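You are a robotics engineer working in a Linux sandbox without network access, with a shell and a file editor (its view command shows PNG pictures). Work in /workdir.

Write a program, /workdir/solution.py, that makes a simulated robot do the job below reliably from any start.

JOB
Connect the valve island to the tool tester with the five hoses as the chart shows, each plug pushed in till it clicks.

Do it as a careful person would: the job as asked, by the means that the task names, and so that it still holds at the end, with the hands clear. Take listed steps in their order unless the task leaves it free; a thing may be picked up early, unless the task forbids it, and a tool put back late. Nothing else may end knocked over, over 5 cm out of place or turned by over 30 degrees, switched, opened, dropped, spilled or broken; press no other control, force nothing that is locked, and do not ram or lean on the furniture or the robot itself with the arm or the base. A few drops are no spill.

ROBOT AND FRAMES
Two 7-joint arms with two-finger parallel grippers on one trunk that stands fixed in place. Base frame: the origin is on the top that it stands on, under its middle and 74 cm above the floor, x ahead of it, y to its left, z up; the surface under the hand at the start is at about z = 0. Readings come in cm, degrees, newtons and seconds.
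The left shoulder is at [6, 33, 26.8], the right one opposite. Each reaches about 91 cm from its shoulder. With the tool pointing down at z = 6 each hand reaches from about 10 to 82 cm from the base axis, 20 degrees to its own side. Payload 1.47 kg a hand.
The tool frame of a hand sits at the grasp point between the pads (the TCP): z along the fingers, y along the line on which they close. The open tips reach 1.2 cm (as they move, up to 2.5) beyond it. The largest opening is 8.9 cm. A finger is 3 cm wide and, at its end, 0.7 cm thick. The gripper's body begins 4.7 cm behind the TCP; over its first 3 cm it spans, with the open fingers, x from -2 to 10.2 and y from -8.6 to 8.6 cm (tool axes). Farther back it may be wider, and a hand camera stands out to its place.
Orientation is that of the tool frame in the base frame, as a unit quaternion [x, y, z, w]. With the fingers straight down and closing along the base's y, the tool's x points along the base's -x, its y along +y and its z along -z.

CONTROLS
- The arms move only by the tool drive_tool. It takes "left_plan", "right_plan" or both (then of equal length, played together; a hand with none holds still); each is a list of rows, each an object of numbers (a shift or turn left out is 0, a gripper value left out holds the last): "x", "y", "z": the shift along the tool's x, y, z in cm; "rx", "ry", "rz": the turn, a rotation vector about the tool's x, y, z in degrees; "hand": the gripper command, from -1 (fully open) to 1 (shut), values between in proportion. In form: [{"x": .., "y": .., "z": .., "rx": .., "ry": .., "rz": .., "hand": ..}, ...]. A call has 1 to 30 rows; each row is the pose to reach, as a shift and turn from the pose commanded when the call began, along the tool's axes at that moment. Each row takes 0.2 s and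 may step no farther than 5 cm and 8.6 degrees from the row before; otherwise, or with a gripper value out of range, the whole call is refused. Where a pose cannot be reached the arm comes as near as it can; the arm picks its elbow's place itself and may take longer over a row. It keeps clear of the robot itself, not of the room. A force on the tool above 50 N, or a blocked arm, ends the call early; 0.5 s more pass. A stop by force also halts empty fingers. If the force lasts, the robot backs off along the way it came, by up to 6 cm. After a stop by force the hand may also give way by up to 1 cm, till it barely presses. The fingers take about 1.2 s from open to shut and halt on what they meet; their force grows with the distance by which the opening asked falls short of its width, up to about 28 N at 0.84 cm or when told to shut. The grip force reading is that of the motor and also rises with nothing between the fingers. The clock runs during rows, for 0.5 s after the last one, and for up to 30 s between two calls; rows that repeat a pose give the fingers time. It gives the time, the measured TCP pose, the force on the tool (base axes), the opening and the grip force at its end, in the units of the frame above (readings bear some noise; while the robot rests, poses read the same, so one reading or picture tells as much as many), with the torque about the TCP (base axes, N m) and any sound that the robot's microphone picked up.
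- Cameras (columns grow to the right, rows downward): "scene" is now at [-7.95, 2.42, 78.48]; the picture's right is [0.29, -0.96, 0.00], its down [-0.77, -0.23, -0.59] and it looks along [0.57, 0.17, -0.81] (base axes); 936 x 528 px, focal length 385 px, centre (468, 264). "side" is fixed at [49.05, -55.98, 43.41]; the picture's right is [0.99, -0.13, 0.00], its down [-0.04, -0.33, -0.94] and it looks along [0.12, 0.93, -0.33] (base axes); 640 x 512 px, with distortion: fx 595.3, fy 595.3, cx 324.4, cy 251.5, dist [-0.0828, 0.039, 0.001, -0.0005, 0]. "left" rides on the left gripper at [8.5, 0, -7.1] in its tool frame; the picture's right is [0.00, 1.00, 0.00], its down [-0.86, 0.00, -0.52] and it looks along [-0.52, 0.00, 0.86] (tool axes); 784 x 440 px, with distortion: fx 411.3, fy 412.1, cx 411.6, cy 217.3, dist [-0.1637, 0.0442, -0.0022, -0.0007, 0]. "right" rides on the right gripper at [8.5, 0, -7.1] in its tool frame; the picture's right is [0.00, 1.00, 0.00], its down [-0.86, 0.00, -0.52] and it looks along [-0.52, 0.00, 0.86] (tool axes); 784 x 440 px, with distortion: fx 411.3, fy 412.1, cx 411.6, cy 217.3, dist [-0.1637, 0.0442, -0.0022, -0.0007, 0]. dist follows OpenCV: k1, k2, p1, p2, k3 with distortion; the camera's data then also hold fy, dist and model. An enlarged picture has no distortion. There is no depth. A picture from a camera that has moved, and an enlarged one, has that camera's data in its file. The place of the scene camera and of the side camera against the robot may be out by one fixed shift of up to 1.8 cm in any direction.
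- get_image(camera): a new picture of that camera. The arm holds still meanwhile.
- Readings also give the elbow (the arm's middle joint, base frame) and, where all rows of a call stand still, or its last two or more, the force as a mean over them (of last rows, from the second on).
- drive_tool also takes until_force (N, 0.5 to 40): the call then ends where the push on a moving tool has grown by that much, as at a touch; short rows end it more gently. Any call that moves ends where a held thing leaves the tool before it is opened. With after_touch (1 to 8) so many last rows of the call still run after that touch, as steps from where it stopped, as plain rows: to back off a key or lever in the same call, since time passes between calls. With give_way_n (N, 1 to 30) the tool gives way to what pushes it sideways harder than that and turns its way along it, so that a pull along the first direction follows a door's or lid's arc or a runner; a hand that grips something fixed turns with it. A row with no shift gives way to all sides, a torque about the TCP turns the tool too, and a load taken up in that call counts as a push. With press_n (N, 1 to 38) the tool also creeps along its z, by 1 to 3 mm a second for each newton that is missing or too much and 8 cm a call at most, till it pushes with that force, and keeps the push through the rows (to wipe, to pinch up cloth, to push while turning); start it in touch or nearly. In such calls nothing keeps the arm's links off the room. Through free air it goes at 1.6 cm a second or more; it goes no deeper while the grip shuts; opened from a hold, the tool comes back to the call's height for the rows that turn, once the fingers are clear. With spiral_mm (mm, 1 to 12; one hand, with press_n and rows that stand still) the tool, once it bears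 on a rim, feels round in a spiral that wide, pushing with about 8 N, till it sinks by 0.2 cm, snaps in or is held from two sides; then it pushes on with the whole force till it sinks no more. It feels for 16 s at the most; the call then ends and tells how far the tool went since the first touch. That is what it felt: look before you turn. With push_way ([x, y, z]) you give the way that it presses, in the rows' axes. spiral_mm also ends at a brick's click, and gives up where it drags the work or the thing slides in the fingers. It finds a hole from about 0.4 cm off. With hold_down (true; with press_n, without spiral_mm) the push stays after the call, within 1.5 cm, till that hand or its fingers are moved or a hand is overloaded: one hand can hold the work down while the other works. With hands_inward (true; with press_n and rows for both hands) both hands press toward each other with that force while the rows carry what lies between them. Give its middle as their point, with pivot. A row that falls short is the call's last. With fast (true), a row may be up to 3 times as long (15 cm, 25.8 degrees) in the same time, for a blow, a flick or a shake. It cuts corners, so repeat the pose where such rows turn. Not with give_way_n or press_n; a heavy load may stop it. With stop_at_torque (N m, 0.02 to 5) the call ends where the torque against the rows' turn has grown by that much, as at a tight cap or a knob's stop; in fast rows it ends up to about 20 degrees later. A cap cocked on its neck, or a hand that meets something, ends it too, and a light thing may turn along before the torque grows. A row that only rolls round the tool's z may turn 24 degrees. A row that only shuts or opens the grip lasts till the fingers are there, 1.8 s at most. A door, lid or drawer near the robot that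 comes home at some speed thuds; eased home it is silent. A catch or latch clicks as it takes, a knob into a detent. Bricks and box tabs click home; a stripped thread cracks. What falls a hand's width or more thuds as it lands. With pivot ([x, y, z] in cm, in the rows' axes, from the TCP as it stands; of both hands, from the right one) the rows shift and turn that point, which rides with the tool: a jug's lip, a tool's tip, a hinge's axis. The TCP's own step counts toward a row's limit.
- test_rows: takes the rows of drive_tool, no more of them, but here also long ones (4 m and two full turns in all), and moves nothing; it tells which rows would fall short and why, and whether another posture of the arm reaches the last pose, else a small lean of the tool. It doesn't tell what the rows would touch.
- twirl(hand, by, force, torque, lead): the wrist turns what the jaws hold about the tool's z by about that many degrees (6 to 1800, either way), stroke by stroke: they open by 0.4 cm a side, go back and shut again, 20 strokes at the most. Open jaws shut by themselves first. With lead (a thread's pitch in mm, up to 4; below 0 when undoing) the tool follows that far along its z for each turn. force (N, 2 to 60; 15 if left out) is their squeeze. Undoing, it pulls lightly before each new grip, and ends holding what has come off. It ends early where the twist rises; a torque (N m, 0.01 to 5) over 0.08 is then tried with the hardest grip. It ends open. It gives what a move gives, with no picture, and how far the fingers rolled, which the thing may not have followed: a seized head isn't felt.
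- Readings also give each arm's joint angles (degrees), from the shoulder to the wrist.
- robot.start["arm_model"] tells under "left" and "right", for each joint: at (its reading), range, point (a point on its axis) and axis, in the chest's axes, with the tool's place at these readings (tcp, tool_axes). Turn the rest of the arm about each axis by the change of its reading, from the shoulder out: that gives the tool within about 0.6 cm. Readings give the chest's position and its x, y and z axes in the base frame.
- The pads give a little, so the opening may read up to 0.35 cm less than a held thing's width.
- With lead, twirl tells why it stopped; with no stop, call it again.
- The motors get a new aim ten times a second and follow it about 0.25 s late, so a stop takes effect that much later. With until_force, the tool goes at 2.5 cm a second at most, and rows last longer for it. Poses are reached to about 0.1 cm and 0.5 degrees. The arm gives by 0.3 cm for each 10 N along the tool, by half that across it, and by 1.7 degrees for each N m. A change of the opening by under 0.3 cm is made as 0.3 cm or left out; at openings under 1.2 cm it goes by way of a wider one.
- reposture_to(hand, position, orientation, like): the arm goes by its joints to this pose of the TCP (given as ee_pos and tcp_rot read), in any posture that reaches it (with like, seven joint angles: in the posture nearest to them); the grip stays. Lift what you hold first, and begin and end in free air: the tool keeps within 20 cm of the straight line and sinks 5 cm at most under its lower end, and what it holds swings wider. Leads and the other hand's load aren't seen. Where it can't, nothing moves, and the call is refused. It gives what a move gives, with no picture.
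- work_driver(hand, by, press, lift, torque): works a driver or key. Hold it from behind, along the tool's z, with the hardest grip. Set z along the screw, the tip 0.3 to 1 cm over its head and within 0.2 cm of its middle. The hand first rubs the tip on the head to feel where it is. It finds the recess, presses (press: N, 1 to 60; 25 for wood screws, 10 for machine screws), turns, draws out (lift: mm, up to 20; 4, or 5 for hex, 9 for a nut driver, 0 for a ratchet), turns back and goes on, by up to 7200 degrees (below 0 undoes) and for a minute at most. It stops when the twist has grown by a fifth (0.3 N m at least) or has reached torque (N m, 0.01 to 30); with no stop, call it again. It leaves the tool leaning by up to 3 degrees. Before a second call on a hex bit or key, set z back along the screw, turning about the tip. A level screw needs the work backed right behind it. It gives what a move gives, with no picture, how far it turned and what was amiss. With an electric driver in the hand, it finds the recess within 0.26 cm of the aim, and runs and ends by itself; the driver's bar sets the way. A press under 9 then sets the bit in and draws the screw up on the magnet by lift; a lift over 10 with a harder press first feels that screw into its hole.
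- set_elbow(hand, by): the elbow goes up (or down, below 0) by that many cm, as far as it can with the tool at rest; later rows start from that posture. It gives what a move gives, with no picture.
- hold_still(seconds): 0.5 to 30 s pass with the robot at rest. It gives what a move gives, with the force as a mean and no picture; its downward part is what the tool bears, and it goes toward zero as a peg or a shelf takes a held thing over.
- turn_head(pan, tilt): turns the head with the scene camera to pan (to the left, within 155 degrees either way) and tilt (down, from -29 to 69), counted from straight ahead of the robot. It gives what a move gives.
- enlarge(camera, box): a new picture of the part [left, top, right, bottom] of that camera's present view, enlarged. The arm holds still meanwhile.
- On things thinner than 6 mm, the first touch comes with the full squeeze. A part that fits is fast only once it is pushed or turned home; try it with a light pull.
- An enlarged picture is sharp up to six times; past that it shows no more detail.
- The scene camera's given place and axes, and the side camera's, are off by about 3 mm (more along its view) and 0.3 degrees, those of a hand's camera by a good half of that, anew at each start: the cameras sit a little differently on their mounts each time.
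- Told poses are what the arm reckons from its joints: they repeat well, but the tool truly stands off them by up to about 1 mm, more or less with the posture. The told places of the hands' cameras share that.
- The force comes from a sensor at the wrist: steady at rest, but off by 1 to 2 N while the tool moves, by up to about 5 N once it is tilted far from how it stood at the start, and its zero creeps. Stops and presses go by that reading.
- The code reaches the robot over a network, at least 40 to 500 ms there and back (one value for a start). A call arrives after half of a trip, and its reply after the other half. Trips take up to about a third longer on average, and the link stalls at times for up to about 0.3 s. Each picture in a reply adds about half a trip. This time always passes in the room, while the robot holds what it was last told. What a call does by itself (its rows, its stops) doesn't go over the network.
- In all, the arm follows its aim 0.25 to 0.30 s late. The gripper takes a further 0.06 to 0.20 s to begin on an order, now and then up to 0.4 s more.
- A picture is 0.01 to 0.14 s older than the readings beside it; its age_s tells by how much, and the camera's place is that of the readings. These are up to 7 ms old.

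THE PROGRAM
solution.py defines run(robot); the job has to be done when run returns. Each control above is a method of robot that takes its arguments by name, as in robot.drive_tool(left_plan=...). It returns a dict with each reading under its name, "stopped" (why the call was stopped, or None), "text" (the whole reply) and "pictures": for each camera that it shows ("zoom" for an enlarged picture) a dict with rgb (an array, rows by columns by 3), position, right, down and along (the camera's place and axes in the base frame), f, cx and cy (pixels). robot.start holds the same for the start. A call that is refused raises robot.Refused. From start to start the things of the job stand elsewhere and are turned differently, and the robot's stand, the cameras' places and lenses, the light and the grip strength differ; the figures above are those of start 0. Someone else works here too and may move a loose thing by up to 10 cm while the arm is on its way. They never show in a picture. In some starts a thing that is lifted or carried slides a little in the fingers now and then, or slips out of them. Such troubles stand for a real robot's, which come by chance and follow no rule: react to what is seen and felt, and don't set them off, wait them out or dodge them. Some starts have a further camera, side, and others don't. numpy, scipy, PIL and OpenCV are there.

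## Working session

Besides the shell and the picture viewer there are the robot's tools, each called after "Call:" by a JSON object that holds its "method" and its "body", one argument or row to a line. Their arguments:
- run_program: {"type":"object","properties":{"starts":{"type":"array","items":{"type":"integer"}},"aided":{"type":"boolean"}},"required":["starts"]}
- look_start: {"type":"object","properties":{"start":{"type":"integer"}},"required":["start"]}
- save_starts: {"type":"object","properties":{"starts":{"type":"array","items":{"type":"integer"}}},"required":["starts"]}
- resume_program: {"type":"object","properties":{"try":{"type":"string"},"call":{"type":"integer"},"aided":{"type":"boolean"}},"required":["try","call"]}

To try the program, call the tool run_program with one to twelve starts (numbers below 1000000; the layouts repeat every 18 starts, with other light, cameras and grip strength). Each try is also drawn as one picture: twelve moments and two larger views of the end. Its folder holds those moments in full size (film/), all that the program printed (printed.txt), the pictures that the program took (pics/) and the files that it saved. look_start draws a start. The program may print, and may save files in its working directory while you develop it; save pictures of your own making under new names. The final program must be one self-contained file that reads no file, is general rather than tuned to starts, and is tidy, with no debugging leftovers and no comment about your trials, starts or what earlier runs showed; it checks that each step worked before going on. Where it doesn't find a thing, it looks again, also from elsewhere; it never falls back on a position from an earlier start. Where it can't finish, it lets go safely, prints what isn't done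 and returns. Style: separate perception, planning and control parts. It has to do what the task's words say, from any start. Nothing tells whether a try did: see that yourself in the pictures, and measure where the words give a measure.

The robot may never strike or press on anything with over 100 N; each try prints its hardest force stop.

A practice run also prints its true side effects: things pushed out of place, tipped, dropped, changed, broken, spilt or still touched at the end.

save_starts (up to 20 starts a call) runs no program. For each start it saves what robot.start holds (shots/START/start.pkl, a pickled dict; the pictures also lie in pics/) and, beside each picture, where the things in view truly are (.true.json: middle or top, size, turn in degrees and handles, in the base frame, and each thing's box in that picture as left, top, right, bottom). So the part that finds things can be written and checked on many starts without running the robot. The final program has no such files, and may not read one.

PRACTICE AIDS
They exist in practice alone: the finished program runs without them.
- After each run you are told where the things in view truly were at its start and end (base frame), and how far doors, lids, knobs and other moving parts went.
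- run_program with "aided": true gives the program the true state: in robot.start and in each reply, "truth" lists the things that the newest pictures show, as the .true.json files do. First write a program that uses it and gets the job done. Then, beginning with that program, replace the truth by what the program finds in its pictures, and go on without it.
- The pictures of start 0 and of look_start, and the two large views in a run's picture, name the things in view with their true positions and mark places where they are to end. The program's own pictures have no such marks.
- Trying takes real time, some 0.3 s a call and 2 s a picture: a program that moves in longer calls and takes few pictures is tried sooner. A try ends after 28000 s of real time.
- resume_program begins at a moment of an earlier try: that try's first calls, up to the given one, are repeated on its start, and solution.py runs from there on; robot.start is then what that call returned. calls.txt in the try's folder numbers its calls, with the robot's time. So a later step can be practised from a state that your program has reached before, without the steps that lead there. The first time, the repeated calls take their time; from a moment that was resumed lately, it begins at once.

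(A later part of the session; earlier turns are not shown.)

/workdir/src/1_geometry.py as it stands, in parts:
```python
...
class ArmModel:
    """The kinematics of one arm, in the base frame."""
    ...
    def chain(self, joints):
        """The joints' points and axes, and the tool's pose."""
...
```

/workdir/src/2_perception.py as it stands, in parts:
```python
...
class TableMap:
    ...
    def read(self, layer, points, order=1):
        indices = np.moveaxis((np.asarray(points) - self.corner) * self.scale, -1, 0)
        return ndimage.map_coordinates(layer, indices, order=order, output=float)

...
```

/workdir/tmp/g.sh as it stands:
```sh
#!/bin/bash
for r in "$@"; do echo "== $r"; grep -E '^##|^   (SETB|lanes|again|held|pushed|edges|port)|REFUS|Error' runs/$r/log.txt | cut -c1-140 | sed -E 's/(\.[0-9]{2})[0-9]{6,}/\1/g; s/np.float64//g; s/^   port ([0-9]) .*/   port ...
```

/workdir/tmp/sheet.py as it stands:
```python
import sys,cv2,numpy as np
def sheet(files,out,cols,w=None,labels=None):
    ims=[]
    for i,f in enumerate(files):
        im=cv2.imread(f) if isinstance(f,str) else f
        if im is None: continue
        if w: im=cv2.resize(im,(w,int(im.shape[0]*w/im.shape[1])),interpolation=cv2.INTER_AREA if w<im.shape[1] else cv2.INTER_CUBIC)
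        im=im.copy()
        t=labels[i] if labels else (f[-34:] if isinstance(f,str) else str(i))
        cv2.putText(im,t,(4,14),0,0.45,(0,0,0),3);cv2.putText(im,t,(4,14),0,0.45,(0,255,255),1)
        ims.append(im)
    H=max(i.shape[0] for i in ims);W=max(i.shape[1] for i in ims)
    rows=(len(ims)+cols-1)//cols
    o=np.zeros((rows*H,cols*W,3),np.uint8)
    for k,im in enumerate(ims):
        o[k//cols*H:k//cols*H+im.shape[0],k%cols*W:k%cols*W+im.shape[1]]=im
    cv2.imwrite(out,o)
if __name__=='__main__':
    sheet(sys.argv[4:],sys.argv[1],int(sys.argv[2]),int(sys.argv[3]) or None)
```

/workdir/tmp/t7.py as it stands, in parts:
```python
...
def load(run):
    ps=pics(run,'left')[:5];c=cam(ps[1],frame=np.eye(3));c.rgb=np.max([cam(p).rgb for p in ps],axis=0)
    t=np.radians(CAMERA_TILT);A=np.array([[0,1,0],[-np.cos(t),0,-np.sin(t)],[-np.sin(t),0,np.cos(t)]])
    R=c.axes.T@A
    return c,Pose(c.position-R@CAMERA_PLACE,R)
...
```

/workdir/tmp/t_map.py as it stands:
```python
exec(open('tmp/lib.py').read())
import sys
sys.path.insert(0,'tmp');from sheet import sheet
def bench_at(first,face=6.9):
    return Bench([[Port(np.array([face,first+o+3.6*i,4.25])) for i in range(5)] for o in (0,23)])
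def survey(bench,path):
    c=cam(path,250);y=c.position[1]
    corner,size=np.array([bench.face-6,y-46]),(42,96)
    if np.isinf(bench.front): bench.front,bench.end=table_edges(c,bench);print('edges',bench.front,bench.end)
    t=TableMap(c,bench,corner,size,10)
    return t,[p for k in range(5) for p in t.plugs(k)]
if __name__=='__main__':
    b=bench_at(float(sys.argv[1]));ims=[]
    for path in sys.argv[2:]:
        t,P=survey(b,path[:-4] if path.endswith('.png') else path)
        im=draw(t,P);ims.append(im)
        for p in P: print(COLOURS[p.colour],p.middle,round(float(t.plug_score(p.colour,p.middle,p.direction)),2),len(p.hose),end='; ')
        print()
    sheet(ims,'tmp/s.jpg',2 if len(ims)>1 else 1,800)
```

Call:
{"method": "run_program", "body": {
  "starts": [2,26,1,6,7,9,10,12]
}}

```text
start 2: the program ran to its end; ended at 226 s after 191 calls; force stops 0; side effects: none; picture: runs/016_start2/film.png
truly, at the start (base frame, cm): blue hose middle [40.0, 24.6, 0.4]; blue hose plug middle [24.0, 8.3, 0.7], turned 135.0 degrees; blue hose plug middle [56.1, 40.8, 0.7], turned 135.0 degrees; green hose middle [42.2, 20.0, 0.4]; green hose plug middle [26.8, 3.1, 0.7], turned -43.0 degrees; green hose plug middle [57.7, 36.7, 0.7], turned 137.0 degrees; red hose middle [63.8, 17.6, 0.4]; red hose plug middle [47.7, 1.5, 0.7], turned 135.0 degrees; red hose plug middle [80.1, 33.7, 0.7], turned 135.0 degrees; yellow hose middle [51.6, 16.2, 0.6]; yellow hose plug middle [35.2, 0.4, 0.7], turned 132.0 degrees; yellow hose plug middle [66.1, 33.5, 0.7], turned 134.0 degrees; black hose middle [57.5, 20.5, 0.5]; black hose plug middle [43.2, 2.7, 0.7], turned -40.0 degrees; black hose plug middle [73.6, 36.7, 0.7], turned -49.0 degrees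; air line chart middle [31.6, 49.0, 16.8], turned 45.0 degrees
truly, at the end (base frame, cm): blue hose middle [17.9, -0.9, 0.4]; blue hose plug middle [1.5, -16.8, 0.7], turned -54.0 degrees; blue hose plug middle [32.8, 16.5, 0.7], turned 141.0 degrees; green hose middle [20.3, -3.4, 0.4]; green hose plug middle [3.9, -19.3, 0.7], turned -45.0 degrees; green hose plug middle [35.7, 13.4, 0.7], turned -46.0 degrees; red hose middle [28.8, -9.0, 0.6]; red hose plug middle [11.9, -24.3, 0.8], turned -79.0 degrees; red hose plug middle [46.1, 5.9, 0.7], turned -49.0 degrees; yellow hose middle [22.5, -5.5, 0.6]; yellow hose plug middle [6.3, -21.6, 0.7], turned 133.0 degrees; yellow hose plug middle [37.7, 11.5, 0.8], turned 123.0 degrees; black hose middle [29.3, -0.7, 0.5]; black hose plug middle [18.3, -20.3, 0.8], turned -20.0 degrees; black hose plug middle [44.2, 16.4, 0.7], turned -47.0 degrees
Not done (a move fell short). Hoses not connected at both ends: red, yellow, green, blue, black.

start 26: the program ran to its end; ended at 621 s after 503 calls; force stops 0; side effects: none; picture: runs/016_start26/film.png
truly, at the start (base frame, cm): blue hose middle [58.4, 29.3, 0.4]; blue hose plug middle [42.3, 13.0, 0.7], turned -45.0 degrees; blue hose plug middle [74.6, 45.4, 0.7], turned -45.0 degrees; green hose middle [50.7, 36.8, 0.4]; green hose plug middle [33.8, 21.4, 0.7], turned 131.0 degrees; green hose plug middle [67.7, 52.0, 0.7], turned 132.0 degrees; red hose middle [52.9, 23.6, 0.6]; red hose plug middle [42.0, 3.7, 0.7], turned 141.0 degrees; red hose plug middle [57.8, 45.5, 0.8], turned 154.0 degrees; yellow hose middle [53.2, 29.9, 0.4]; yellow hose plug middle [37.6, 13.2, 0.7], turned -43.0 degrees; yellow hose plug middle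 [68.9, 46.4, 0.7], turned -44.0 degrees; black hose middle [65.8, 23.3, 0.4]; black hose plug middle [50.4, 6.4, 0.7], turned 136.0 degrees; black hose plug middle [80.6, 40.7, 0.7], turned 142.0 degrees; air line chart middle [30.7, 46.8, 16.8], turned 47.0 degrees
truly, at the end (base frame, cm): blue hose middle [53.2, 27.8, 2.2]; blue hose plug middle [36.2, 25.1, 4.2], turned -135.0 degrees; blue hose plug middle [55.0, 43.9, 4.2], turned -28.0 degrees; green hose middle [54.3, 27.2, 2.7]; green hose plug middle [38.7, 27.6, 4.2], turned 43.0 degrees; green hose plug middle [52.4, 41.3, 4.2], turned -132.0 degrees; red hose middle [57.5, 31.9, 3.0]; red hose plug middle [41.3, 30.2, 4.2], turned 50.0 degrees; red hose plug middle [60.1, 48.9, 4.1], turned 82.0 degrees; yellow hose middle [61.0, 35.2, 3.3]; yellow hose plug middle [43.8, 32.7, 4.2], turned -132.0 degrees; yellow hose plug middle [62.6, 51.5, 4.2], turned -105.0 degrees; black hose middle [60.9, 33.5, 2.1]; black hose plug middle [46.4, 35.2, 4.2], turned -131.0 degrees; black hose plug middle [57.5, 46.4, 4.2], turned -90.0 degrees; air line chart middle [30.6, 47.5, 16.8], turned 46.0 degrees
All five hoses are connected as the chart shows.

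start 1: the program ran to its end; ended at 955 s after 673 calls; force stops 0; side effects: none; picture: runs/016_start1/film.png
truly, at the start (base frame, cm): blue hose middle [57.1, 19.2, 0.7]; blue hose plug middle [37.1, 8.2, 0.7], turned -60.0 degrees; blue hose plug middle [78.1, 28.4, 0.7], turned -47.0 degrees; green hose middle [43.7, 27.7, 0.6]; green hose plug middle [29.0, 10.2, 0.7], turned 136.0 degrees; green hose plug middle [57.2, 46.2, 0.8], turned 130.0 degrees; red hose middle [66.7, 23.4, 0.4]; red hose plug middle [51.3, 6.6, 0.7], turned 137.0 degrees; red hose plug middle [82.3, 40.1, 0.7], turned 135.0 degrees; yellow hose middle [52.5, 38.0, 0.4]; yellow hose plug middle [35.3, 22.9, 0.7], turned -49.0 degrees; yellow hose plug middle [68.9, 53.8, 0.7], turned -42.0 degrees; black hose middle [62.2, 28.0, 0.4]; black hose plug middle [50.5, 8.7, 0.7], turned 158.0 degrees; black hose plug middle [77.0, 45.3, 0.7], turned 138.0 degrees; air line chart middle [33.6, 53.9, 16.8], turned 56.0 degrees
truly, at the end (base frame, cm): blue hose middle [53.3, 27.6, 3.2]; blue hose plug middle [36.2, 25.1, 4.2], turned -130.0 degrees; blue hose plug middle [55.0, 43.9, 4.2], turned 36.0 degrees; green hose middle [52.9, 25.9, 2.5]; green hose plug middle [38.7, 27.6, 4.1], turned 54.0 degrees; green hose plug middle [52.5, 41.3, 4.2], turned 55.0 degrees; red hose middle [58.4, 32.6, 3.4]; red hose plug middle [41.3, 30.1, 4.2], turned -133.0 degrees; red hose plug middle [60.1, 48.9, 4.2], turned -48.0 degrees; yellow hose middle [60.9, 35.3, 2.8]; yellow hose plug middle [43.8, 32.7, 4.2], turned -133.0 degrees; yellow hose plug middle [62.6, 51.5, 4.2], turned 42.0 degrees; black hose middle [60.9, 33.5, 2.1]; black hose plug middle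 [46.3, 35.2, 4.2], turned -128.0 degrees; black hose plug middle [57.5, 46.4, 4.2], turned -131.0 degrees; air line chart middle [33.6, 53.9, 16.8], turned 56.0 degrees
All five hoses are connected as the chart shows.

start 6: the program ran to its end; ended at 766 s after 479 calls; force stops 0; side effects: none; picture: runs/016_start6/film.png
truly, at the start (base frame, cm): blue hose middle [59.8, 29.6, 0.4]; blue hose plug middle [43.7, 13.4, 0.7], turned 135.0 degrees; blue hose plug middle [76.0, 45.7, 0.7], turned 135.0 degrees; green hose middle [51.6, 33.8, 0.4]; green hose plug middle [34.2, 18.9, 0.8], turned 166.0 degrees; green hose plug middle [68.2, 49.5, 0.7], turned 134.0 degrees; red hose middle [61.1, 17.4, 0.4]; red hose plug middle [43.9, 2.4, 0.7], turned 131.0 degrees; red hose plug middle [78.4, 32.4, 0.7], turned 131.0 degrees; yellow hose middle [42.2, 25.9, 0.6]; yellow hose plug middle [28.9, 7.3, 0.7], turned 145.0 degrees; yellow hose plug middle [55.9, 44.2, 0.7], turned 142.0 degrees; black hose middle [61.2, 26.4, 0.4]; black hose plug middle [45.2, 10.2, 0.7], turned -46.0 degrees; black hose plug middle [77.5, 42.5, 0.7], turned 135.0 degrees; air line chart middle [32.5, 54.1, 16.8], turned 58.0 degrees
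truly, at the end (base frame, cm): blue hose middle [53.3, 27.6, 3.0]; blue hose plug middle [36.2, 25.1, 4.2], turned -130.0 degrees; blue hose plug middle [55.0, 43.9, 4.2], turned -73.0 degrees; green hose middle [53.0, 25.7, 3.2]; green hose plug middle [38.7, 27.6, 4.1], turned 53.0 degrees; green hose plug middle [52.4, 41.3, 4.2], turned 66.0 degrees; red hose middle [58.3, 32.8, 2.6]; red hose plug middle [41.3, 30.2, 4.2], turned -133.0 degrees; red hose plug middle [60.1, 48.9, 4.2], turned 10.0 degrees; yellow hose middle [59.9, 34.5, 2.2]; yellow hose plug middle [43.8, 32.7, 4.1], turned 55.0 degrees; yellow hose plug middle [62.6, 51.5, 4.1], turned 158.0 degrees; black hose middle [61.0, 33.4, 2.6]; black hose plug middle [46.4, 35.2, 4.2], turned -132.0 degrees; black hose plug middle [57.5, 46.4, 4.2], turned -72.0 degrees; air line chart middle [32.5, 54.1, 16.8], turned 58.0 degrees
All five hoses are connected as the chart shows.

start 7: the program ran to its end; ended at 592 s after 450 calls; force stops 0; side effects: none; picture: runs/016_start7/film.png
truly, at the start (base frame, cm): blue hose middle [57.1, 26.9, 0.4]; blue hose plug middle [41.2, 10.4, 0.7], turned -47.0 degrees; blue hose plug middle [72.9, 43.4, 0.7], turned 135.0 degrees; green hose middle [52.8, 33.1, 0.4]; green hose plug middle [36.8, 17.1, 0.7], turned 140.0 degrees; green hose plug middle [69.6, 48.4, 0.7], turned -43.0 degrees; red hose middle [64.8, 22.2, 0.4]; red hose plug middle [49.2, 5.5, 0.7], turned 137.0 degrees; red hose plug middle [80.5, 38.8, 0.7], turned 137.0 degrees; yellow hose middle [56.1, 36.0, 0.7]; yellow hose plug middle [45.2, 15.9, 0.8], turned -35.0 degrees; yellow hose plug middle [68.4, 55.3, 0.7], turned -35.0 degrees; black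 hose middle [59.9, 24.6, 0.4]; black hose plug middle [44.4, 7.9, 0.7], turned -43.0 degrees; black hose plug middle [75.6, 41.3, 0.7], turned 137.0 degrees; air line chart middle [30.2, 54.0, 16.8], turned 65.0 degrees
truly, at the end (base frame, cm): blue hose middle [56.8, 31.2, 3.0]; blue hose plug middle [39.7, 28.6, 4.2], turned -127.0 degrees; blue hose plug middle [58.5, 47.4, 4.2], turned -96.0 degrees; green hose middle [57.9, 30.7, 3.2]; green hose plug middle [42.3, 31.1, 4.2], turned -139.0 degrees; green hose plug middle [56.0, 44.9, 4.2], turned -129.0 degrees; red hose middle [61.9, 36.3, 2.5]; red hose plug middle [44.8, 33.7, 4.2], turned -132.0 degrees; red hose plug middle [63.6, 52.5, 4.2], turned -119.0 degrees; yellow hose middle [63.5, 38.1, 2.2]; yellow hose plug middle [47.4, 36.2, 4.1], turned 56.0 degrees; yellow hose plug middle [66.2, 55.0, 4.2], turned 55.0 degrees; black hose middle [64.5, 37.0, 2.6]; black hose plug middle [49.9, 38.8, 4.2], turned -132.0 degrees; black hose plug middle [61.1, 50.0, 4.2], turned -102.0 degrees; air line chart middle [30.2, 54.0, 16.8], turned 65.0 degrees
All five hoses are connected as the chart shows.

start 9: the program ran to its end; ended at 972 s after 553 calls; force stops 0; side effects: none; picture: runs/016_start9/film.png
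truly, at the start (base frame, cm): blue hose middle [55.1, 19.1, 0.4]; blue hose plug middle [41.5, 0.8, 0.7], turned -40.0 degrees; blue hose plug middle [65.5, 39.0, 0.7], turned -19.0 degrees; green hose middle [51.0, 36.8, 0.4]; green hose plug middle [37.0, 19.1, 0.7], turned 148.0 degrees; green hose plug middle [66.9, 53.0, 0.7], turned 136.0 degrees; red hose middle [57.7, 11.5, 0.4]; red hose plug middle [41.5, -4.7, 0.7], turned 135.0 degrees; red hose plug middle [73.9, 27.5, 0.7], turned 135.0 degrees; yellow hose middle [44.7, 25.6, 0.5]; yellow hose plug middle [33.2, 5.8, 0.7], turned -33.0 degrees; yellow hose plug middle [56.8, 45.0, 0.8], turned -14.0 degrees; black hose middle [59.6, 27.5, 0.5]; black hose plug middle [41.8, 13.2, 0.7], turned 133.0 degrees; black hose plug middle [78.2, 40.6, 0.7], turned 125.0 degrees; air line chart middle [30.8, 53.6, 16.8], turned 58.0 degrees
truly, at the end (base frame, cm): blue hose middle [52.5, 26.7, 3.2]; blue hose plug middle [36.2, 25.1, 4.1], turned 51.0 degrees; blue hose plug middle [55.0, 43.8, 4.1], turned 140.0 degrees; green hose middle [52.9, 25.8, 2.3]; green hose plug middle [38.7, 27.6, 4.2], turned 49.0 degrees; green hose plug middle [52.5, 41.3, 4.1], turned 59.0 degrees; red hose middle [58.3, 32.8, 2.1]; red hose plug middle [41.3, 30.2, 4.2], turned -133.0 degrees; red hose plug middle [60.1, 48.9, 4.2], turned 42.0 degrees; yellow hose middle [60.0, 34.3, 2.9]; yellow hose plug middle [43.8, 32.7, 4.1], turned 54.0 degrees; yellow hose plug middle [62.6, 51.5, 4.2], turned 52.0 degrees; black hose middle [60.9, 33.3, 3.2]; black hose plug middle [46.4, 35.2, 4.2], turned -132.0 degrees; black hose plug middle [57.5, 46.4, 4.2], turned -78.0 degrees; air line chart middle [30.8, 53.6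, 16.8], turned 58.0 degrees
All five hoses are connected as the chart shows.

start 10: the program ran to its end; ended at 774 s after 494 calls; force stops 1, the hardest at 50 N; side effects: none; picture: runs/016_start10/film.png
truly, at the start (base frame, cm): blue hose middle [53.3, 23.1, 0.4]; blue hose plug middle [37.4, 6.9, 0.7], turned 139.0 degrees; blue hose plug middle [69.5, 39.0, 0.7], turned 140.0 degrees; green hose middle [50.8, 34.6, 0.4]; green hose plug middle [33.5, 19.7, 0.7], turned -49.0 degrees; green hose plug middle [68.1, 49.4, 0.7], turned 131.0 degrees; red hose middle [67.8, 22.2, 0.4]; red hose plug middle [51.5, 6.2, 0.7], turned 134.0 degrees; red hose plug middle [84.2, 38.1, 0.7], turned 134.0 degrees; yellow hose middle [53.2, 22.9, 0.6]; yellow hose plug middle [42.0, 3.0, 0.7], turned 148.0 degrees; yellow hose plug middle [64.4, 42.9, 0.7], turned 149.0 degrees; black hose middle [62.0, 26.0, 0.4]; black hose plug middle [45.0, 10.8, 0.8], turned 155.0 degrees; black hose plug middle [76.4, 43.5, 0.7], turned 145.0 degrees; air line chart middle [33.4, 50.7, 16.8], turned 41.0 degrees
truly, at the end (base frame, cm): blue hose middle [53.2, 27.7, 2.4]; blue hose plug middle [36.2, 25.1, 4.2], turned -130.0 degrees; blue hose plug middle [55.0, 43.9, 4.2], turned -118.0 degrees; green hose middle [54.3, 27.2, 2.7]; green hose plug middle [38.7, 27.6, 4.2], turned -127.0 degrees; green hose plug middle [52.4, 41.3, 4.2], turned -131.0 degrees; red hose middle [58.3, 32.8, 2.2]; red hose plug middle [41.3, 30.1, 4.1], turned -122.0 degrees; red hose plug middle [60.1, 48.9, 4.2], turned -100.0 degrees; yellow hose middle [60.8, 35.4, 2.1]; yellow hose plug middle [43.8, 32.7, 4.2], turned -71.0 degrees; yellow hose plug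 middle [62.6, 51.5, 4.2], turned -133.0 degrees; black hose middle [60.9, 33.4, 2.4]; black hose plug middle [46.4, 35.2, 4.2], turned -132.0 degrees; black hose plug middle [57.5, 46.4, 4.2], turned -129.0 degrees; air line chart middle [33.4, 50.7, 16.8], turned 41.0 degrees
All five hoses are connected as the chart shows.

start 12: the program ran to its end; ended at 721 s after 589 calls; force stops 0; side effects: none; picture: runs/016_start12/film.png
truly, at the start (base frame, cm): blue hose middle [53.7, 25.4, 0.4]; blue hose plug middle [37.8, 9.0, 0.7], turned 136.0 degrees; blue hose plug middle [69.7, 41.7, 0.7], turned 136.0 degrees; green hose middle [42.2, 26.1, 0.5]; green hose plug middle [25.4, 10.8, 0.7], turned -56.0 degrees; green hose plug middle [55.6, 44.3, 0.8], turned -9.0 degrees; red hose middle [62.7, 18.6, 0.4]; red hose plug middle [46.1, 2.9, 0.7], turned 133.0 degrees; red hose plug middle [79.4, 34.2, 0.7], turned 133.0 degrees; yellow hose middle [53.4, 36.6, 0.4]; yellow hose plug middle [35.9, 22.3, 0.7], turned 135.0 degrees; yellow hose plug middle [73.0, 48.2, 0.7], turned 117.0 degrees; black hose middle [59.0, 25.6, 0.4]; black hose plug middle [43.4, 8.9, 0.7], turned -43.0 degrees; black hose plug middle [74.7, 42.2, 0.7], turned 137.0 degrees; air line chart middle [30.1, 57.3, 16.8], turned 62.0 degrees
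truly, at the end (base frame, cm): blue hose middle [53.2, 27.6, 2.8]; blue hose plug middle [36.2, 25.1, 4.2], turned 40.0 degrees; blue hose plug middle [55.0, 43.8, 4.1], turned -125.0 degrees; green hose middle [54.3, 27.1, 3.0]; green hose plug middle [38.7, 27.6, 4.2], turned -133.0 degrees; green hose plug middle [52.4, 41.3, 4.1], turned 32.0 degrees; red hose middle [58.3, 32.9, 2.1]; red hose plug middle [41.3, 30.2, 4.2], turned -131.0 degrees; red hose plug middle [60.1, 48.9, 4.2], turned 25.0 degrees; yellow hose middle [59.9, 34.4, 3.1]; yellow hose plug middle [43.8, 32.7, 4.2], turned 47.0 degrees; yellow hose plug middle [62.6, 51.5, 4.2], turned -137.0 degrees; black hose middle [60.9, 33.6, 2.1]; black hose plug middle [46.3, 35.2, 4.2], turned -132.0 degrees; black hose plug middle [57.5, 46.4, 4.2], turned -94.0 degrees; air line chart middle [30.1, 57.3, 16.8], turned 62.0 degrees
All five hoses are connected as the chart shows.
```

```bash
cd /workdir; grep -m1 -B12 -A12 'SETBACK a move' runs/016_start2/log.txt | grep -v plugs | sed -E 's/F \[[^]]*\] //' | cut -c1-250; tmp/g.sh 016_start2 | uniq -c | cut -c5-120; grep -n -B6 -A4 -iE '50 N|stopped.*force above|too hard|overload' runs/016_start10/log.txt | cut -c1-260 | head -30
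```

```text
## take blue [11.08 30.91] r10.7 h94 o1.7 roll0
40 61.6 travel<look_again<g p [11.04 30.88 12.48] h94 w 1.64 q [153, 52, -115, 154, 51, 66, 47]
41 get_image look<look_again<g<take
   again [-0.22 -0.22] dh -0.3
42 62.8 follow<take<g p [10.83 30.7   9.99] h94 w 1.64 q [152, 51, -110, 156, 54, 62, 46]
43 64.3 follow<touch_down<take p [10.89 30.73  4.13] h94 w 1.64 q [144, 43, -95, 157, 64, 49, 42]
44 66.7 nudge<touch_down<take p [10.97 30.73  2.53] h94 w 1.64 q  stopped in row 9 (left hand): the force on the tool changed by as much as was asked; the commanded pose now lies on the row's line, as far along as the tool got
45 67.5 nudge<touch_down<take p [10.9  30.66  2.65] h94 w 1.64 q 
46 69.0 nudge<close_on<take p [10.91 30.67  2.64] h94 w 0.55 q 
47 71.2 follow<draw_aside<stage_one p [10.21 15.06  7.48] h90 w 0.55 q [172, 54, -100, 153, 64, 63, 66]
48 72.2 raise_elbow<draw_aside<stage_one<handle_next p [10.22 15.03  7.51] h90 w 0.55 q  left hand out of reach, approached as far as the arm can: row 1
49 75.0 follow<draw_aside<stage_one p [12.96 -0.56  6.5 ] h90 w 0.55 q [165, 85, -95, 130, 83, 91, 80] left hand out of reach, approached as far as the arm can: row 7 (row 7: the arm would meet the robot's body; short by 2.5 cm and 0.0 degrees)
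   SETBACK a move fell short
50 76.6 nudge<lay_down<let_go p [13.   -0.52  4.04] h90 w 0.55 q 
51 77.8 nudge<grip<lay_down p [13.   -0.52  4.06] h90 w 2.38 q 
52 78.9 follow<rise<let_go p [13.08 -0.55  6.92] h90 w 2.38 q [165, 88, -96, 130, 83, 93, 80] left hand out of reach, approached as far as the arm can: row 2 (row 2: the arm would meet the robot's body; short by 2.4 cm and 0.0 degrees)
   SETBACK a move fell short
53 85.7 travel<rise<let_go p [12.98 -0.53 25.04] h90 w 2.38 q [-31, 17, 123, 122, -15, 68, 144]
54 91.2 travel<survey<handle_next p [20.65 57.31 38.53] h0 w 2.38 q [79, 43, -110, 92, 51, 99, -70]
55 get_image look<survey<handle_next<advance
  1 == 016_start2
  1  
  1  ## mount [0.02 0. -0.1]
  1     edges ((35.17), (86.64))
  1     lanes {'blue': 10.3, 'green': 14.6, 'yellow': 19.0, 'black': 23.3, 'red': 27.7}
  1  ## take green [16.36 29.22] r10.7 h97 o1.7 roll0 ag [-0.15 -0.2] dh 0.2
  1  ## take blue [11.08 30.91] r10.7 h94 o1.7 roll0 ag [-0.22 -0.22] dh -0.3
  2     SETBACK a move fell short
  1  ## take blue [12.96 13.3] r26.7 h77 o1.7 roll0
  1  56 REFUSED reposture_to travel<look_again<g it found no way there; nothing moved ag [-0.05 -0.16] dh 1.0
  1  ## take yellow [24.92 33.21] r10.6 h92 o1.7 roll0 ag [-0.08 -0.2] dh -0.5
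  1     SETBACK a move fell short
  1  85 REFUSED reposture_to travel<rise<survey it found no way there; nothing moved
  2     SETBACK a move fell short
  1  ## take red [32.59 42.81] r10.6 h94 o1.7 roll0 ag [-0.03 -0.19] dh -1.4
  1     SETBACK a move fell short
  1  105 REFUSED reposture_to travel<rise<survey it found no way there; nothing moved
  2     SETBACK a move fell short
  1  109 REFUSED reposture_to travel<rise<let_go it found no way there; nothing moved
  2     SETBACK a move fell short
  1  112 REFUSED reposture_to travel<rise<survey it found no way there; nothing moved
  2     SETBACK a move fell short
  1  116 REFUSED reposture_to travel<rise<let_go it found no way there; nothing moved
  2     SETBACK a move fell short
  1  119 REFUSED reposture_to travel<rise<survey it found no way there; nothing moved
  2     SETBACK a move fell short
  1  123 REFUSED reposture_to travel<rise<let_go it found no way there; nothing moved
  2     SETBACK a move fell short
  1  126 REFUSED reposture_to travel<rise<survey it found no way there; nothing moved
  2     SETBACK a move fell short
  1  130 REFUSED reposture_to travel<rise<let_go it found no way there; nothing moved
  2     SETBACK a move fell short
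  1  133 REFUSED reposture_to travel<rise<survey it found no way there; nothing moved
  2     SETBACK a move fell short
  1  137 REFUSED reposture_to travel<rise<let_go it found no way there; nothing moved
  2     SETBACK a move fell short
  1  140 REFUSED reposture_to travel<rise<survey it found no way there; nothing moved
  2     SETBACK a move fell short
  1  144 REFUSED reposture_to travel<rise<let_go it found no way there; nothing moved
  2     SETBACK a move fell short
  1  147 REFUSED reposture_to travel<rise<survey it found no way there; nothing moved
  2     SETBACK a move fell short
  1  151 REFUSED reposture_to travel<rise<let_go it found no way there; nothing moved
  2     SETBACK a move fell short
  1  154 REFUSED reposture_to travel<rise<survey it found no way there; nothing moved
  2     SETBACK a move fell short
  1  158 REFUSED reposture_to travel<rise<let_go it found no way there; nothing moved
  2     SETBACK a move fell short
  1  161 REFUSED reposture_to travel<rise<survey it found no way there; nothing moved
  2     SETBACK a move fell short
  1  165 REFUSED reposture_to travel<rise<let_go it found no way there; nothing moved
  2     SETBACK a move fell short
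  1  168 REFUSED reposture_to travel<rise<survey it found no way there; nothing moved
  2     SETBACK a move fell short
  1  172 REFUSED reposture_to travel<rise<let_go it found no way there; nothing moved
  2     SETBACK a move fell short
  1  175 REFUSED reposture_to travel<rise<survey it found no way there; nothing moved
  2     SETBACK a move fell short
  1  179 REFUSED reposture_to travel<rise<let_go it found no way there; nothing moved
  2     SETBACK a move fell short
  1  182 REFUSED reposture_to travel<rise<survey it found no way there; nothing moved
  2     SETBACK a move fell short
  1  186 REFUSED reposture_to travel<rise<let_go it found no way there; nothing moved
  2     SETBACK a move fell short
  1  190 REFUSED reposture_to travel<rise<let_go it found no way there; nothing moved
  1     SETBACK a move fell short
  1 
95-64 118.3 follow<draw_aside<stage_one p [13.05 -1.9   6.67] h-90 F [ 0.28  0.14 -0.1 ] w 1.39 q [164, 90, -97, 128, 85, 96, -98] left hand out of reach, approached as far as the arm can: row 7 (row 7: the arm would meet the robot's body; short by 1.6 cm and 
96-   SETBACK a move fell short
97-65 120.3 nudge<lay_down<let_go p [13.01 -1.85  3.98] h-90 F [ 0.07  0.07 -0.2 ] w 1.39 q 
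98-66 121.8 nudge<grip<lay_down p [13.01 -1.84  3.99] h-90 F [ 0.04 -0.04  0.01] w 2.41 q 
99-67 123.1 follow<rise<let_go p [13.05 -1.87  6.68] h-90 F [0.07 0.07 0.1 ] w 2.41 q [164, 90, -97, 128, 85, 96, -98] left hand out of reach, approached as far as the arm can: row 2 (row 2: the arm would meet the robot's body; short by 2.7 cm and 0.0 degrees)
100-   SETBACK a move fell short
101:68 127.2 travel<rise<let_go p [12.3  -2.84  3.09] h-12 F [ 0.71 -0.71  2.2 ] w 2.41 q [101, 41, -41, 124, 83, 91, -34] stops so far: 1, the hardest at 50 N stopped (left hand): the force on the tool passed its limit at 50 N (the readings are from after the
102:   SETBACK a move was stopped: stopped (left hand): the force on the tool passed its limit at 50 N (the readings are from after the stop); the commanded pose is now the measured one
103:69 128.9 follow<rise<survey p [12.28 -2.72 13.97] h-12 F [ 0.57 -0.28  0.  ] w 2.41 q [108, 22, -50, 128, 73, 89, -22] stops so far: 1, the hardest at 50 N
104:70 131.8 travel<survey<handle_next p [20.86 62.21 38.44] h-0 F [-0.07  0.07  0.3 ] w 2.41 q [66, 42, -102, 84, 52, 100, -72] stops so far: 1, the hardest at 50 N
105-71 get_image look<survey<handle_next<advance
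106-   plugs red [([29.21, 39.22], 86, 53, 0.0)]
107-   plugs yellow [([23.67, 27.07], -84, 104, 0.0), ([16.32, 72.13], 102, 104, 0.0)]
108-   plugs green [([11.74, 38.64], 93, 51, 0.0)]
109-   plugs blue [([21.84, 30.85], -85, 104, 2.4), ([21.64, 76.23], 90, 100, 1.6)]
110-   plugs black [([23.19, 38.39], 68, 37, 0.0)]
111-   port 9 [ 6.87 80.65  4.33]
112-## take yellow [16.5 71.3] r3.5 h-78 o2.5 roll0
113:72 136.7 travel<look_again<g p [16.8  69.71 12.62] h-78 F [-0.07 -0.21  0.1 ] w 2.41 q [60, 58, -81, 106, 58, 66, -161] stops so far: 1, the hardest at 50 N
114-73 get_image look<look_again<g<take
115-   plugs yellow [([16.37, 72.04], 101, 16, 0.0)]
116-   again [ 0.03 -0.1 ] dh -1.0
117:74 138.7 follow<take<g p [16.73 69.86 10.09] h-79 F [ 0.28 -0.14  0.1 ] w 2.41 q [59, 58, -78, 107, 59, 63, -163] stops so far: 1, the hardest at 50 N
118:75 140.2 follow<touch_down<take p [16.69 70.7   4.26] h-79 F [0.28 0.   0.3 ] w 2.41 q [55, 63, -72, 107, 65, 59, -165] stops so far: 1, the hardest at 50 N
119:76 142.8 nudge<touch_down<take p [16.74 70.82  2.69] h-79 F [0.  0.  0.5] w 2.41 q  stops so far: 1, the hardest at 50 N stopped in row 9 (left hand): the force on the tool changed by as much as was asked; the commanded pose now lies on the row's line, as 
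120:77 143.8 nudge<touch_down<take p [16.65 70.9   2.78] h-79 F [ 0.07 -0.07  0.2 ] w 2.41 q  stops so far: 1, the hardest at 50 N
121:78 145.6 nudge<close_on<take p [16.65 70.9   2.78] h-79 F [ 0.11 -0.05  0.24] w 1.45 q  stops so far: 1, the hardest at 50 N
122-   tip [-3.49  0.    2.57]
123-79 enlarge zoom<see_tip<g<connect
124-   held tip -3.720000000000038
```

```bash
cd /workdir && python3 - <<'EOF'
exec(open('tmp/t2.py').read().split("if __name__=='x'")[0])
st=pickle.load(open(f'shots/8/start.pkl','rb'));m=ArmModel(st['arm_model']['left'],np.array(st['chest position']))
for q in ([0,0,0,0,0,0,0],):
    p,a,t=m.chain(np.array(q,float));print(np.c_[p,a],t.position)
EOF
python3 tmp/sheet.py tmp/s.jpg 3 520 $(ls runs/016_start26/film/*.png | sed -n '1p;2p;4p;7p;9p;11p') ; ls runs/016_start26 shots/8/pics
```

```text
[[  5.99  33.01  26.8    0.     0.    -1.  ]
 [  5.99  33.01  26.8   -0.     1.     0.  ]
 [  5.98  33.01  56.1    0.    -0.    -1.  ]
 [ 11.25  33.01  56.1   -0.     1.     0.  ]
 [  3.5   33.    90.35   0.     0.    -1.  ]
 [  3.5   33.    90.35   0.     1.     0.  ]
 [ -4.11  33.01 100.05   0.     0.    -1.  ]] [ -4.11  33.01 115.03]
runs/016_start26:
calls.txt
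film
film.png
log.txt
pics
printed.txt
solution.py

shots/8/pics:
000_left.json
000_left.png
000_left.true.json
000_right.json
000_right.png
000_right.true.json
000_scene.json
000_scene.png
000_scene.true.json
000_side.json
000_side.png
000_side.true.json
```

View /workdir/tmp/s.jpg

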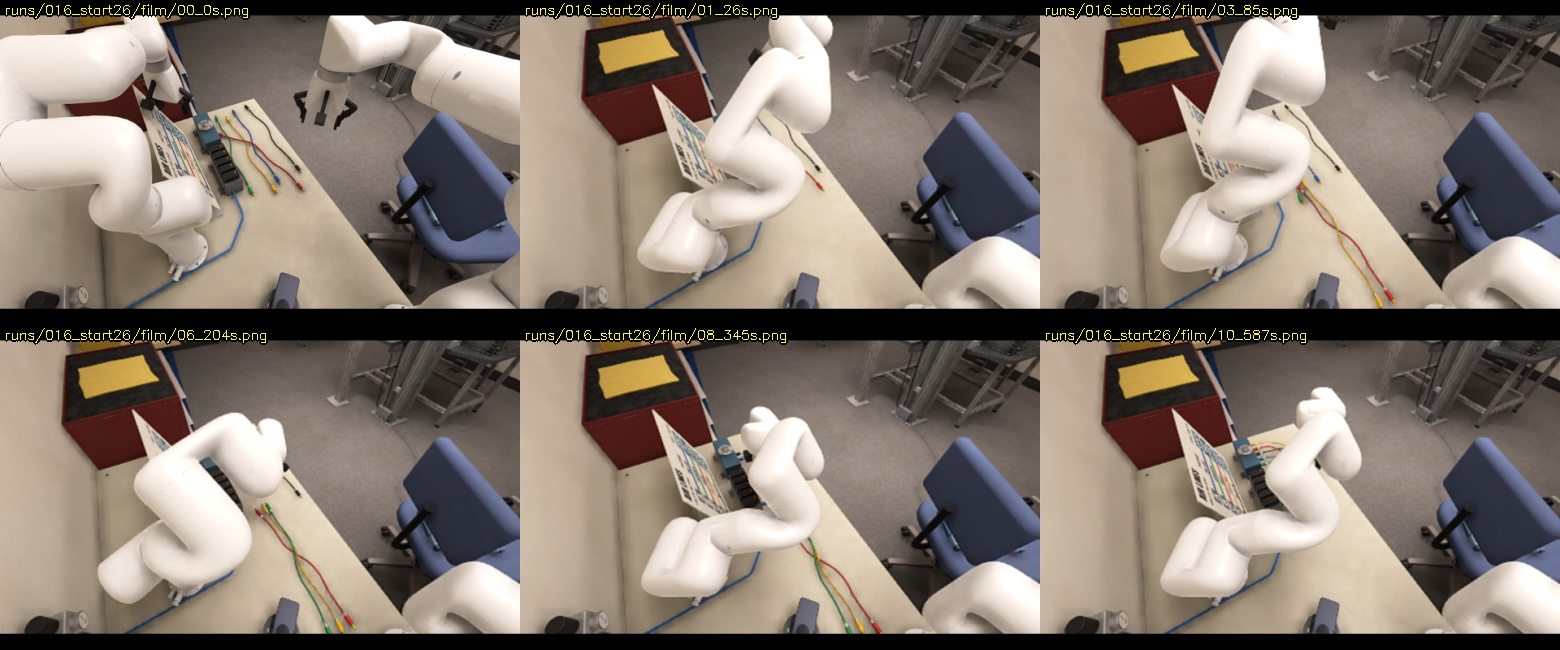

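```bash
cd /workdir && ls && wc -l src/* && cat src/1_*.py
```

```text
__pycache__
mk.sh
pics
runs
shots
solution.py
src
start0
tmp
  185 src/1_geometry.py
  470 src/2_perception.py
  243 src/3_planning.py
  223 src/4_control.py
  385 src/5_job.py
   72 src/9_dev.py
 1578 total
"""Connect the valve island to the tool tester with five hoses, as the chart shows.

The left arm does the work and its hand camera does the looking. It finds the ports and reads
their labels and the chart, draws the hoses aside into lanes, so that no finished loop comes to
lie on a loose hose, and then pushes each hose's plugs into their ports till they click.

Lengths are in cm, angles in degrees and forces in newtons. Places are given in the bench frame:
the base frame turned about z, so that x points out of the ports and y along their row.
"""
from contextlib import suppress
from copy import copy
from dataclasses import dataclass, field, replace

import cv2
import numpy as np
from scipy import ndimage
from scipy.optimize import linear_sum_assignment
from scipy.spatial.transform import Rotation

# The parts.
HOSE_COUNT = 5
HOSE_LENGTH = 47.0          # between the middles of its plugs
HOSE_WIDTH = 0.6
NIPPLE_LENGTH = 1.3
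BODY_LENGTH = 2.7
BODY_WIDTH = 1.44
RING_RADII = (0.73, 1.0)    # the steel ring round a port
RING_HEIGHT = 0.3
HOLE_RADIUS = 0.37

# The hand.
FULL_OPENING = 8.9
FINGER_END = 2.5            # how far nearly shut fingers reach beyond the TCP
FINGER_HALF_WIDTH = 1.5
FINGER_THICKNESS = 0.7
CAMERA_PLACE = np.array([8.5, 0.0, -7.1])
CAMERA_TILT = 31.1

UP = np.array([0.0, 0.0, 1.0])


# ----------------------------------------------------------------------------------------------
# Geometry
# ----------------------------------------------------------------------------------------------

def turn_about_z(angle):
    return Rotation.from_euler("z", angle, degrees=True).as_matrix()


def direction_of(heading):
    return np.array([np.cos(np.radians(heading)), np.sin(np.radians(heading))])


def heading_of(direction):
    return float(np.degrees(np.arctan2(direction[1], direction[0])))


def wrapped(angle):
    return (angle + 180.0) % 360.0 - 180.0


def tool_axes(heading, lean=0.0, roll=0.0):
    """Fingers down with the camera toward heading; the wrist leans that way and rolls about it."""
    turn = Rotation.from_euler("ZXY", [heading, roll, lean], degrees=True)
    return turn.as_matrix() @ np.diag([1.0, -1.0, -1.0])


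@dataclass
class Pose:
    position: np.ndarray
    axes: np.ndarray

    @classmethod
    def placing(cls, tool_point, place, axes):
        """The pose with these axes that brings a point of the tool to a place."""
        return cls(np.asarray(place, float) - axes @ tool_point, axes)

    @classmethod
    def viewing(cls, place, tilt, heading=0.0):
        """The pose that has the hand camera at a place, looking tilt off the vertical."""
        return cls.placing(CAMERA_PLACE, place, tool_axes(heading, tilt - CAMERA_TILT))

    def shifted(self, shift):
        return Pose(self.position + shift, self.axes)

    def backed(self, distance):
        """The pose drawn back along the fingers."""
        return self.shifted(-distance * self.axes[:, 2])

    def apply(self, tool_points):
        return self.position + np.asarray(tool_points) @ self.axes.T


class Camera:
    """A picture with the place and the lens that it was taken with."""

    def __init__(self, picture, frame, shift=0.0):
        self.rgb = np.asarray(picture["rgb"], np.float32)
        self.position = np.asarray(picture["position"], float) @ frame + shift
        self.axes = np.array([picture["right"], picture["down"], picture["along"]], float) @ frame
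        self.focal = np.array([picture["f"], picture.get("fy", picture["f"])], float)
        self.centre = np.array([picture["cx"], picture["cy"]], float)
        self.lens = np.asarray(picture.get("dist", np.zeros(5)), float)
        self.free_rows = self.rgb.shape[0]

    def project(self, points):
        """The pixels of points; those far outside the view come out negative."""
        local = (np.asarray(points) - self.position) @ self.axes.T
        depth = np.maximum(local[..., 2], 1e-3)
        x, y = local[..., 0] / depth, local[..., 1] / depth
        outside = x * x + y * y > 2.5
        x, y = np.where(outside, 0.0, x), np.where(outside, 0.0, y)
        r2 = x * x + y * y
        k1, k2, p1, p2, k3 = self.lens
        radial = 1 + r2 * (k1 + r2 * (k2 + r2 * k3))
        bent = np.stack([x * radial + 2 * p1 * x * y + p2 * (r2 + 2 * x * x),
                         y * radial + 2 * p2 * x * y + p1 * (r2 + 2 * y * y)], axis=-1)
        return np.where(outside[..., None], -100.0, bent * self.focal + self.centre)

    def sample(self, points):
        """The colours seen at a grid of points, and which of the points are in free view."""
        pixels = self.project(points).astype(np.float32)
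        colours = cv2.remap(self.rgb, pixels, None, cv2.INTER_LINEAR, borderMode=cv2.BORDER_REPLICATE)
        limits = (self.rgb.shape[1] - 1, self.free_rows - 1)
        return colours, np.all((pixels >= 0) & (pixels <= limits), axis=-1)


def grid(origin, row_axis, rows, column_axis, columns):
    """Points on a plane, as an array of rows by columns by 3."""
    return (np.asarray(origin, float) + np.multiply.outer(rows, row_axis)[:, None]
            + np.multiply.outer(columns, column_axis)[None])


class ArmModel:
    """The kinematics of one arm, in the base frame."""

    def __init__(self, model, chest):
        self.home = np.array(model["at"], float)
        self.limits = np.array(model["range"], float)
        self.points = np.array(model["point"], float) + chest
        self.axes = np.array(model["axis"], float)
        self.axes /= np.linalg.norm(self.axes, axis=1, keepdims=True)
        self.tool = Pose(np.array(model["tcp"], float) + chest,
                         Rotation.from_matrix(np.array(model["tool_axes"]).T).as_matrix())

    def chain(self, joints):
        """The joints' points and axes, and the tool's pose."""
        turns = Rotation.from_rotvec(self.axes * np.radians(joints - self.home)[:, None]).as_matrix()
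        rotation, shift, points, axes = np.eye(3), np.zeros(3), [], []
        for point, axis, turn in zip(self.points, self.axes, turns):
            points.append(rotation @ point + shift)
            axes.append(rotation @ axis)
            shift = shift + rotation @ (point - turn @ point)
            rotation = rotation @ turn
        tool = Pose(rotation @ self.tool.position + shift, rotation @ self.tool.axes)
        return np.array(points), np.array(axes), tool

    def swivel(self, joints):
        """How far the elbow is swung to the right about the line from shoulder to wrist."""
        shoulder, elbow, wrist = self.chain(joints)[0][[1, 3, 5]]
        line = (wrist - shoulder) / np.linalg.norm(wrist - shoulder)
        top = UP - line * line[2]
        return np.degrees(np.arctan2((elbow - shoulder) @ np.cross(line, top), (elbow - shoulder) @ top))

    def solve(self, pose, swivel, joints):
        """The joint angles near the given ones that reach a pose with that swivel, or None."""
        joints = np.array(joints, float)
        for _ in range(60):
            points, axes, tool = self.chain(joints)
            present = self.swivel(joints)
            error = np.r_[pose.position - tool.position,
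                          30 * Rotation.from_matrix(pose.axes @ tool.axes.T).as_rotvec(),
                          20 * np.radians(wrapped(swivel - present))]
            if np.abs(error).max() < 0.05:
                return wrapped(joints)
            jacobian = np.zeros((7, 7))
            jacobian[:3] = np.cross(axes, tool.position - points).T
            jacobian[3:6] = 30 * axes.T
            for joint in range(4):
                jacobian[6, joint] = 2000 * (self.swivel(joints + 0.01 * np.eye(7)[joint]) - present)
            step = np.degrees(np.linalg.solve(jacobian.T @ jacobian + np.eye(7), jacobian.T @ error))
            joints += step * min(1.0, 15 / np.abs(step).max())
        return None
```

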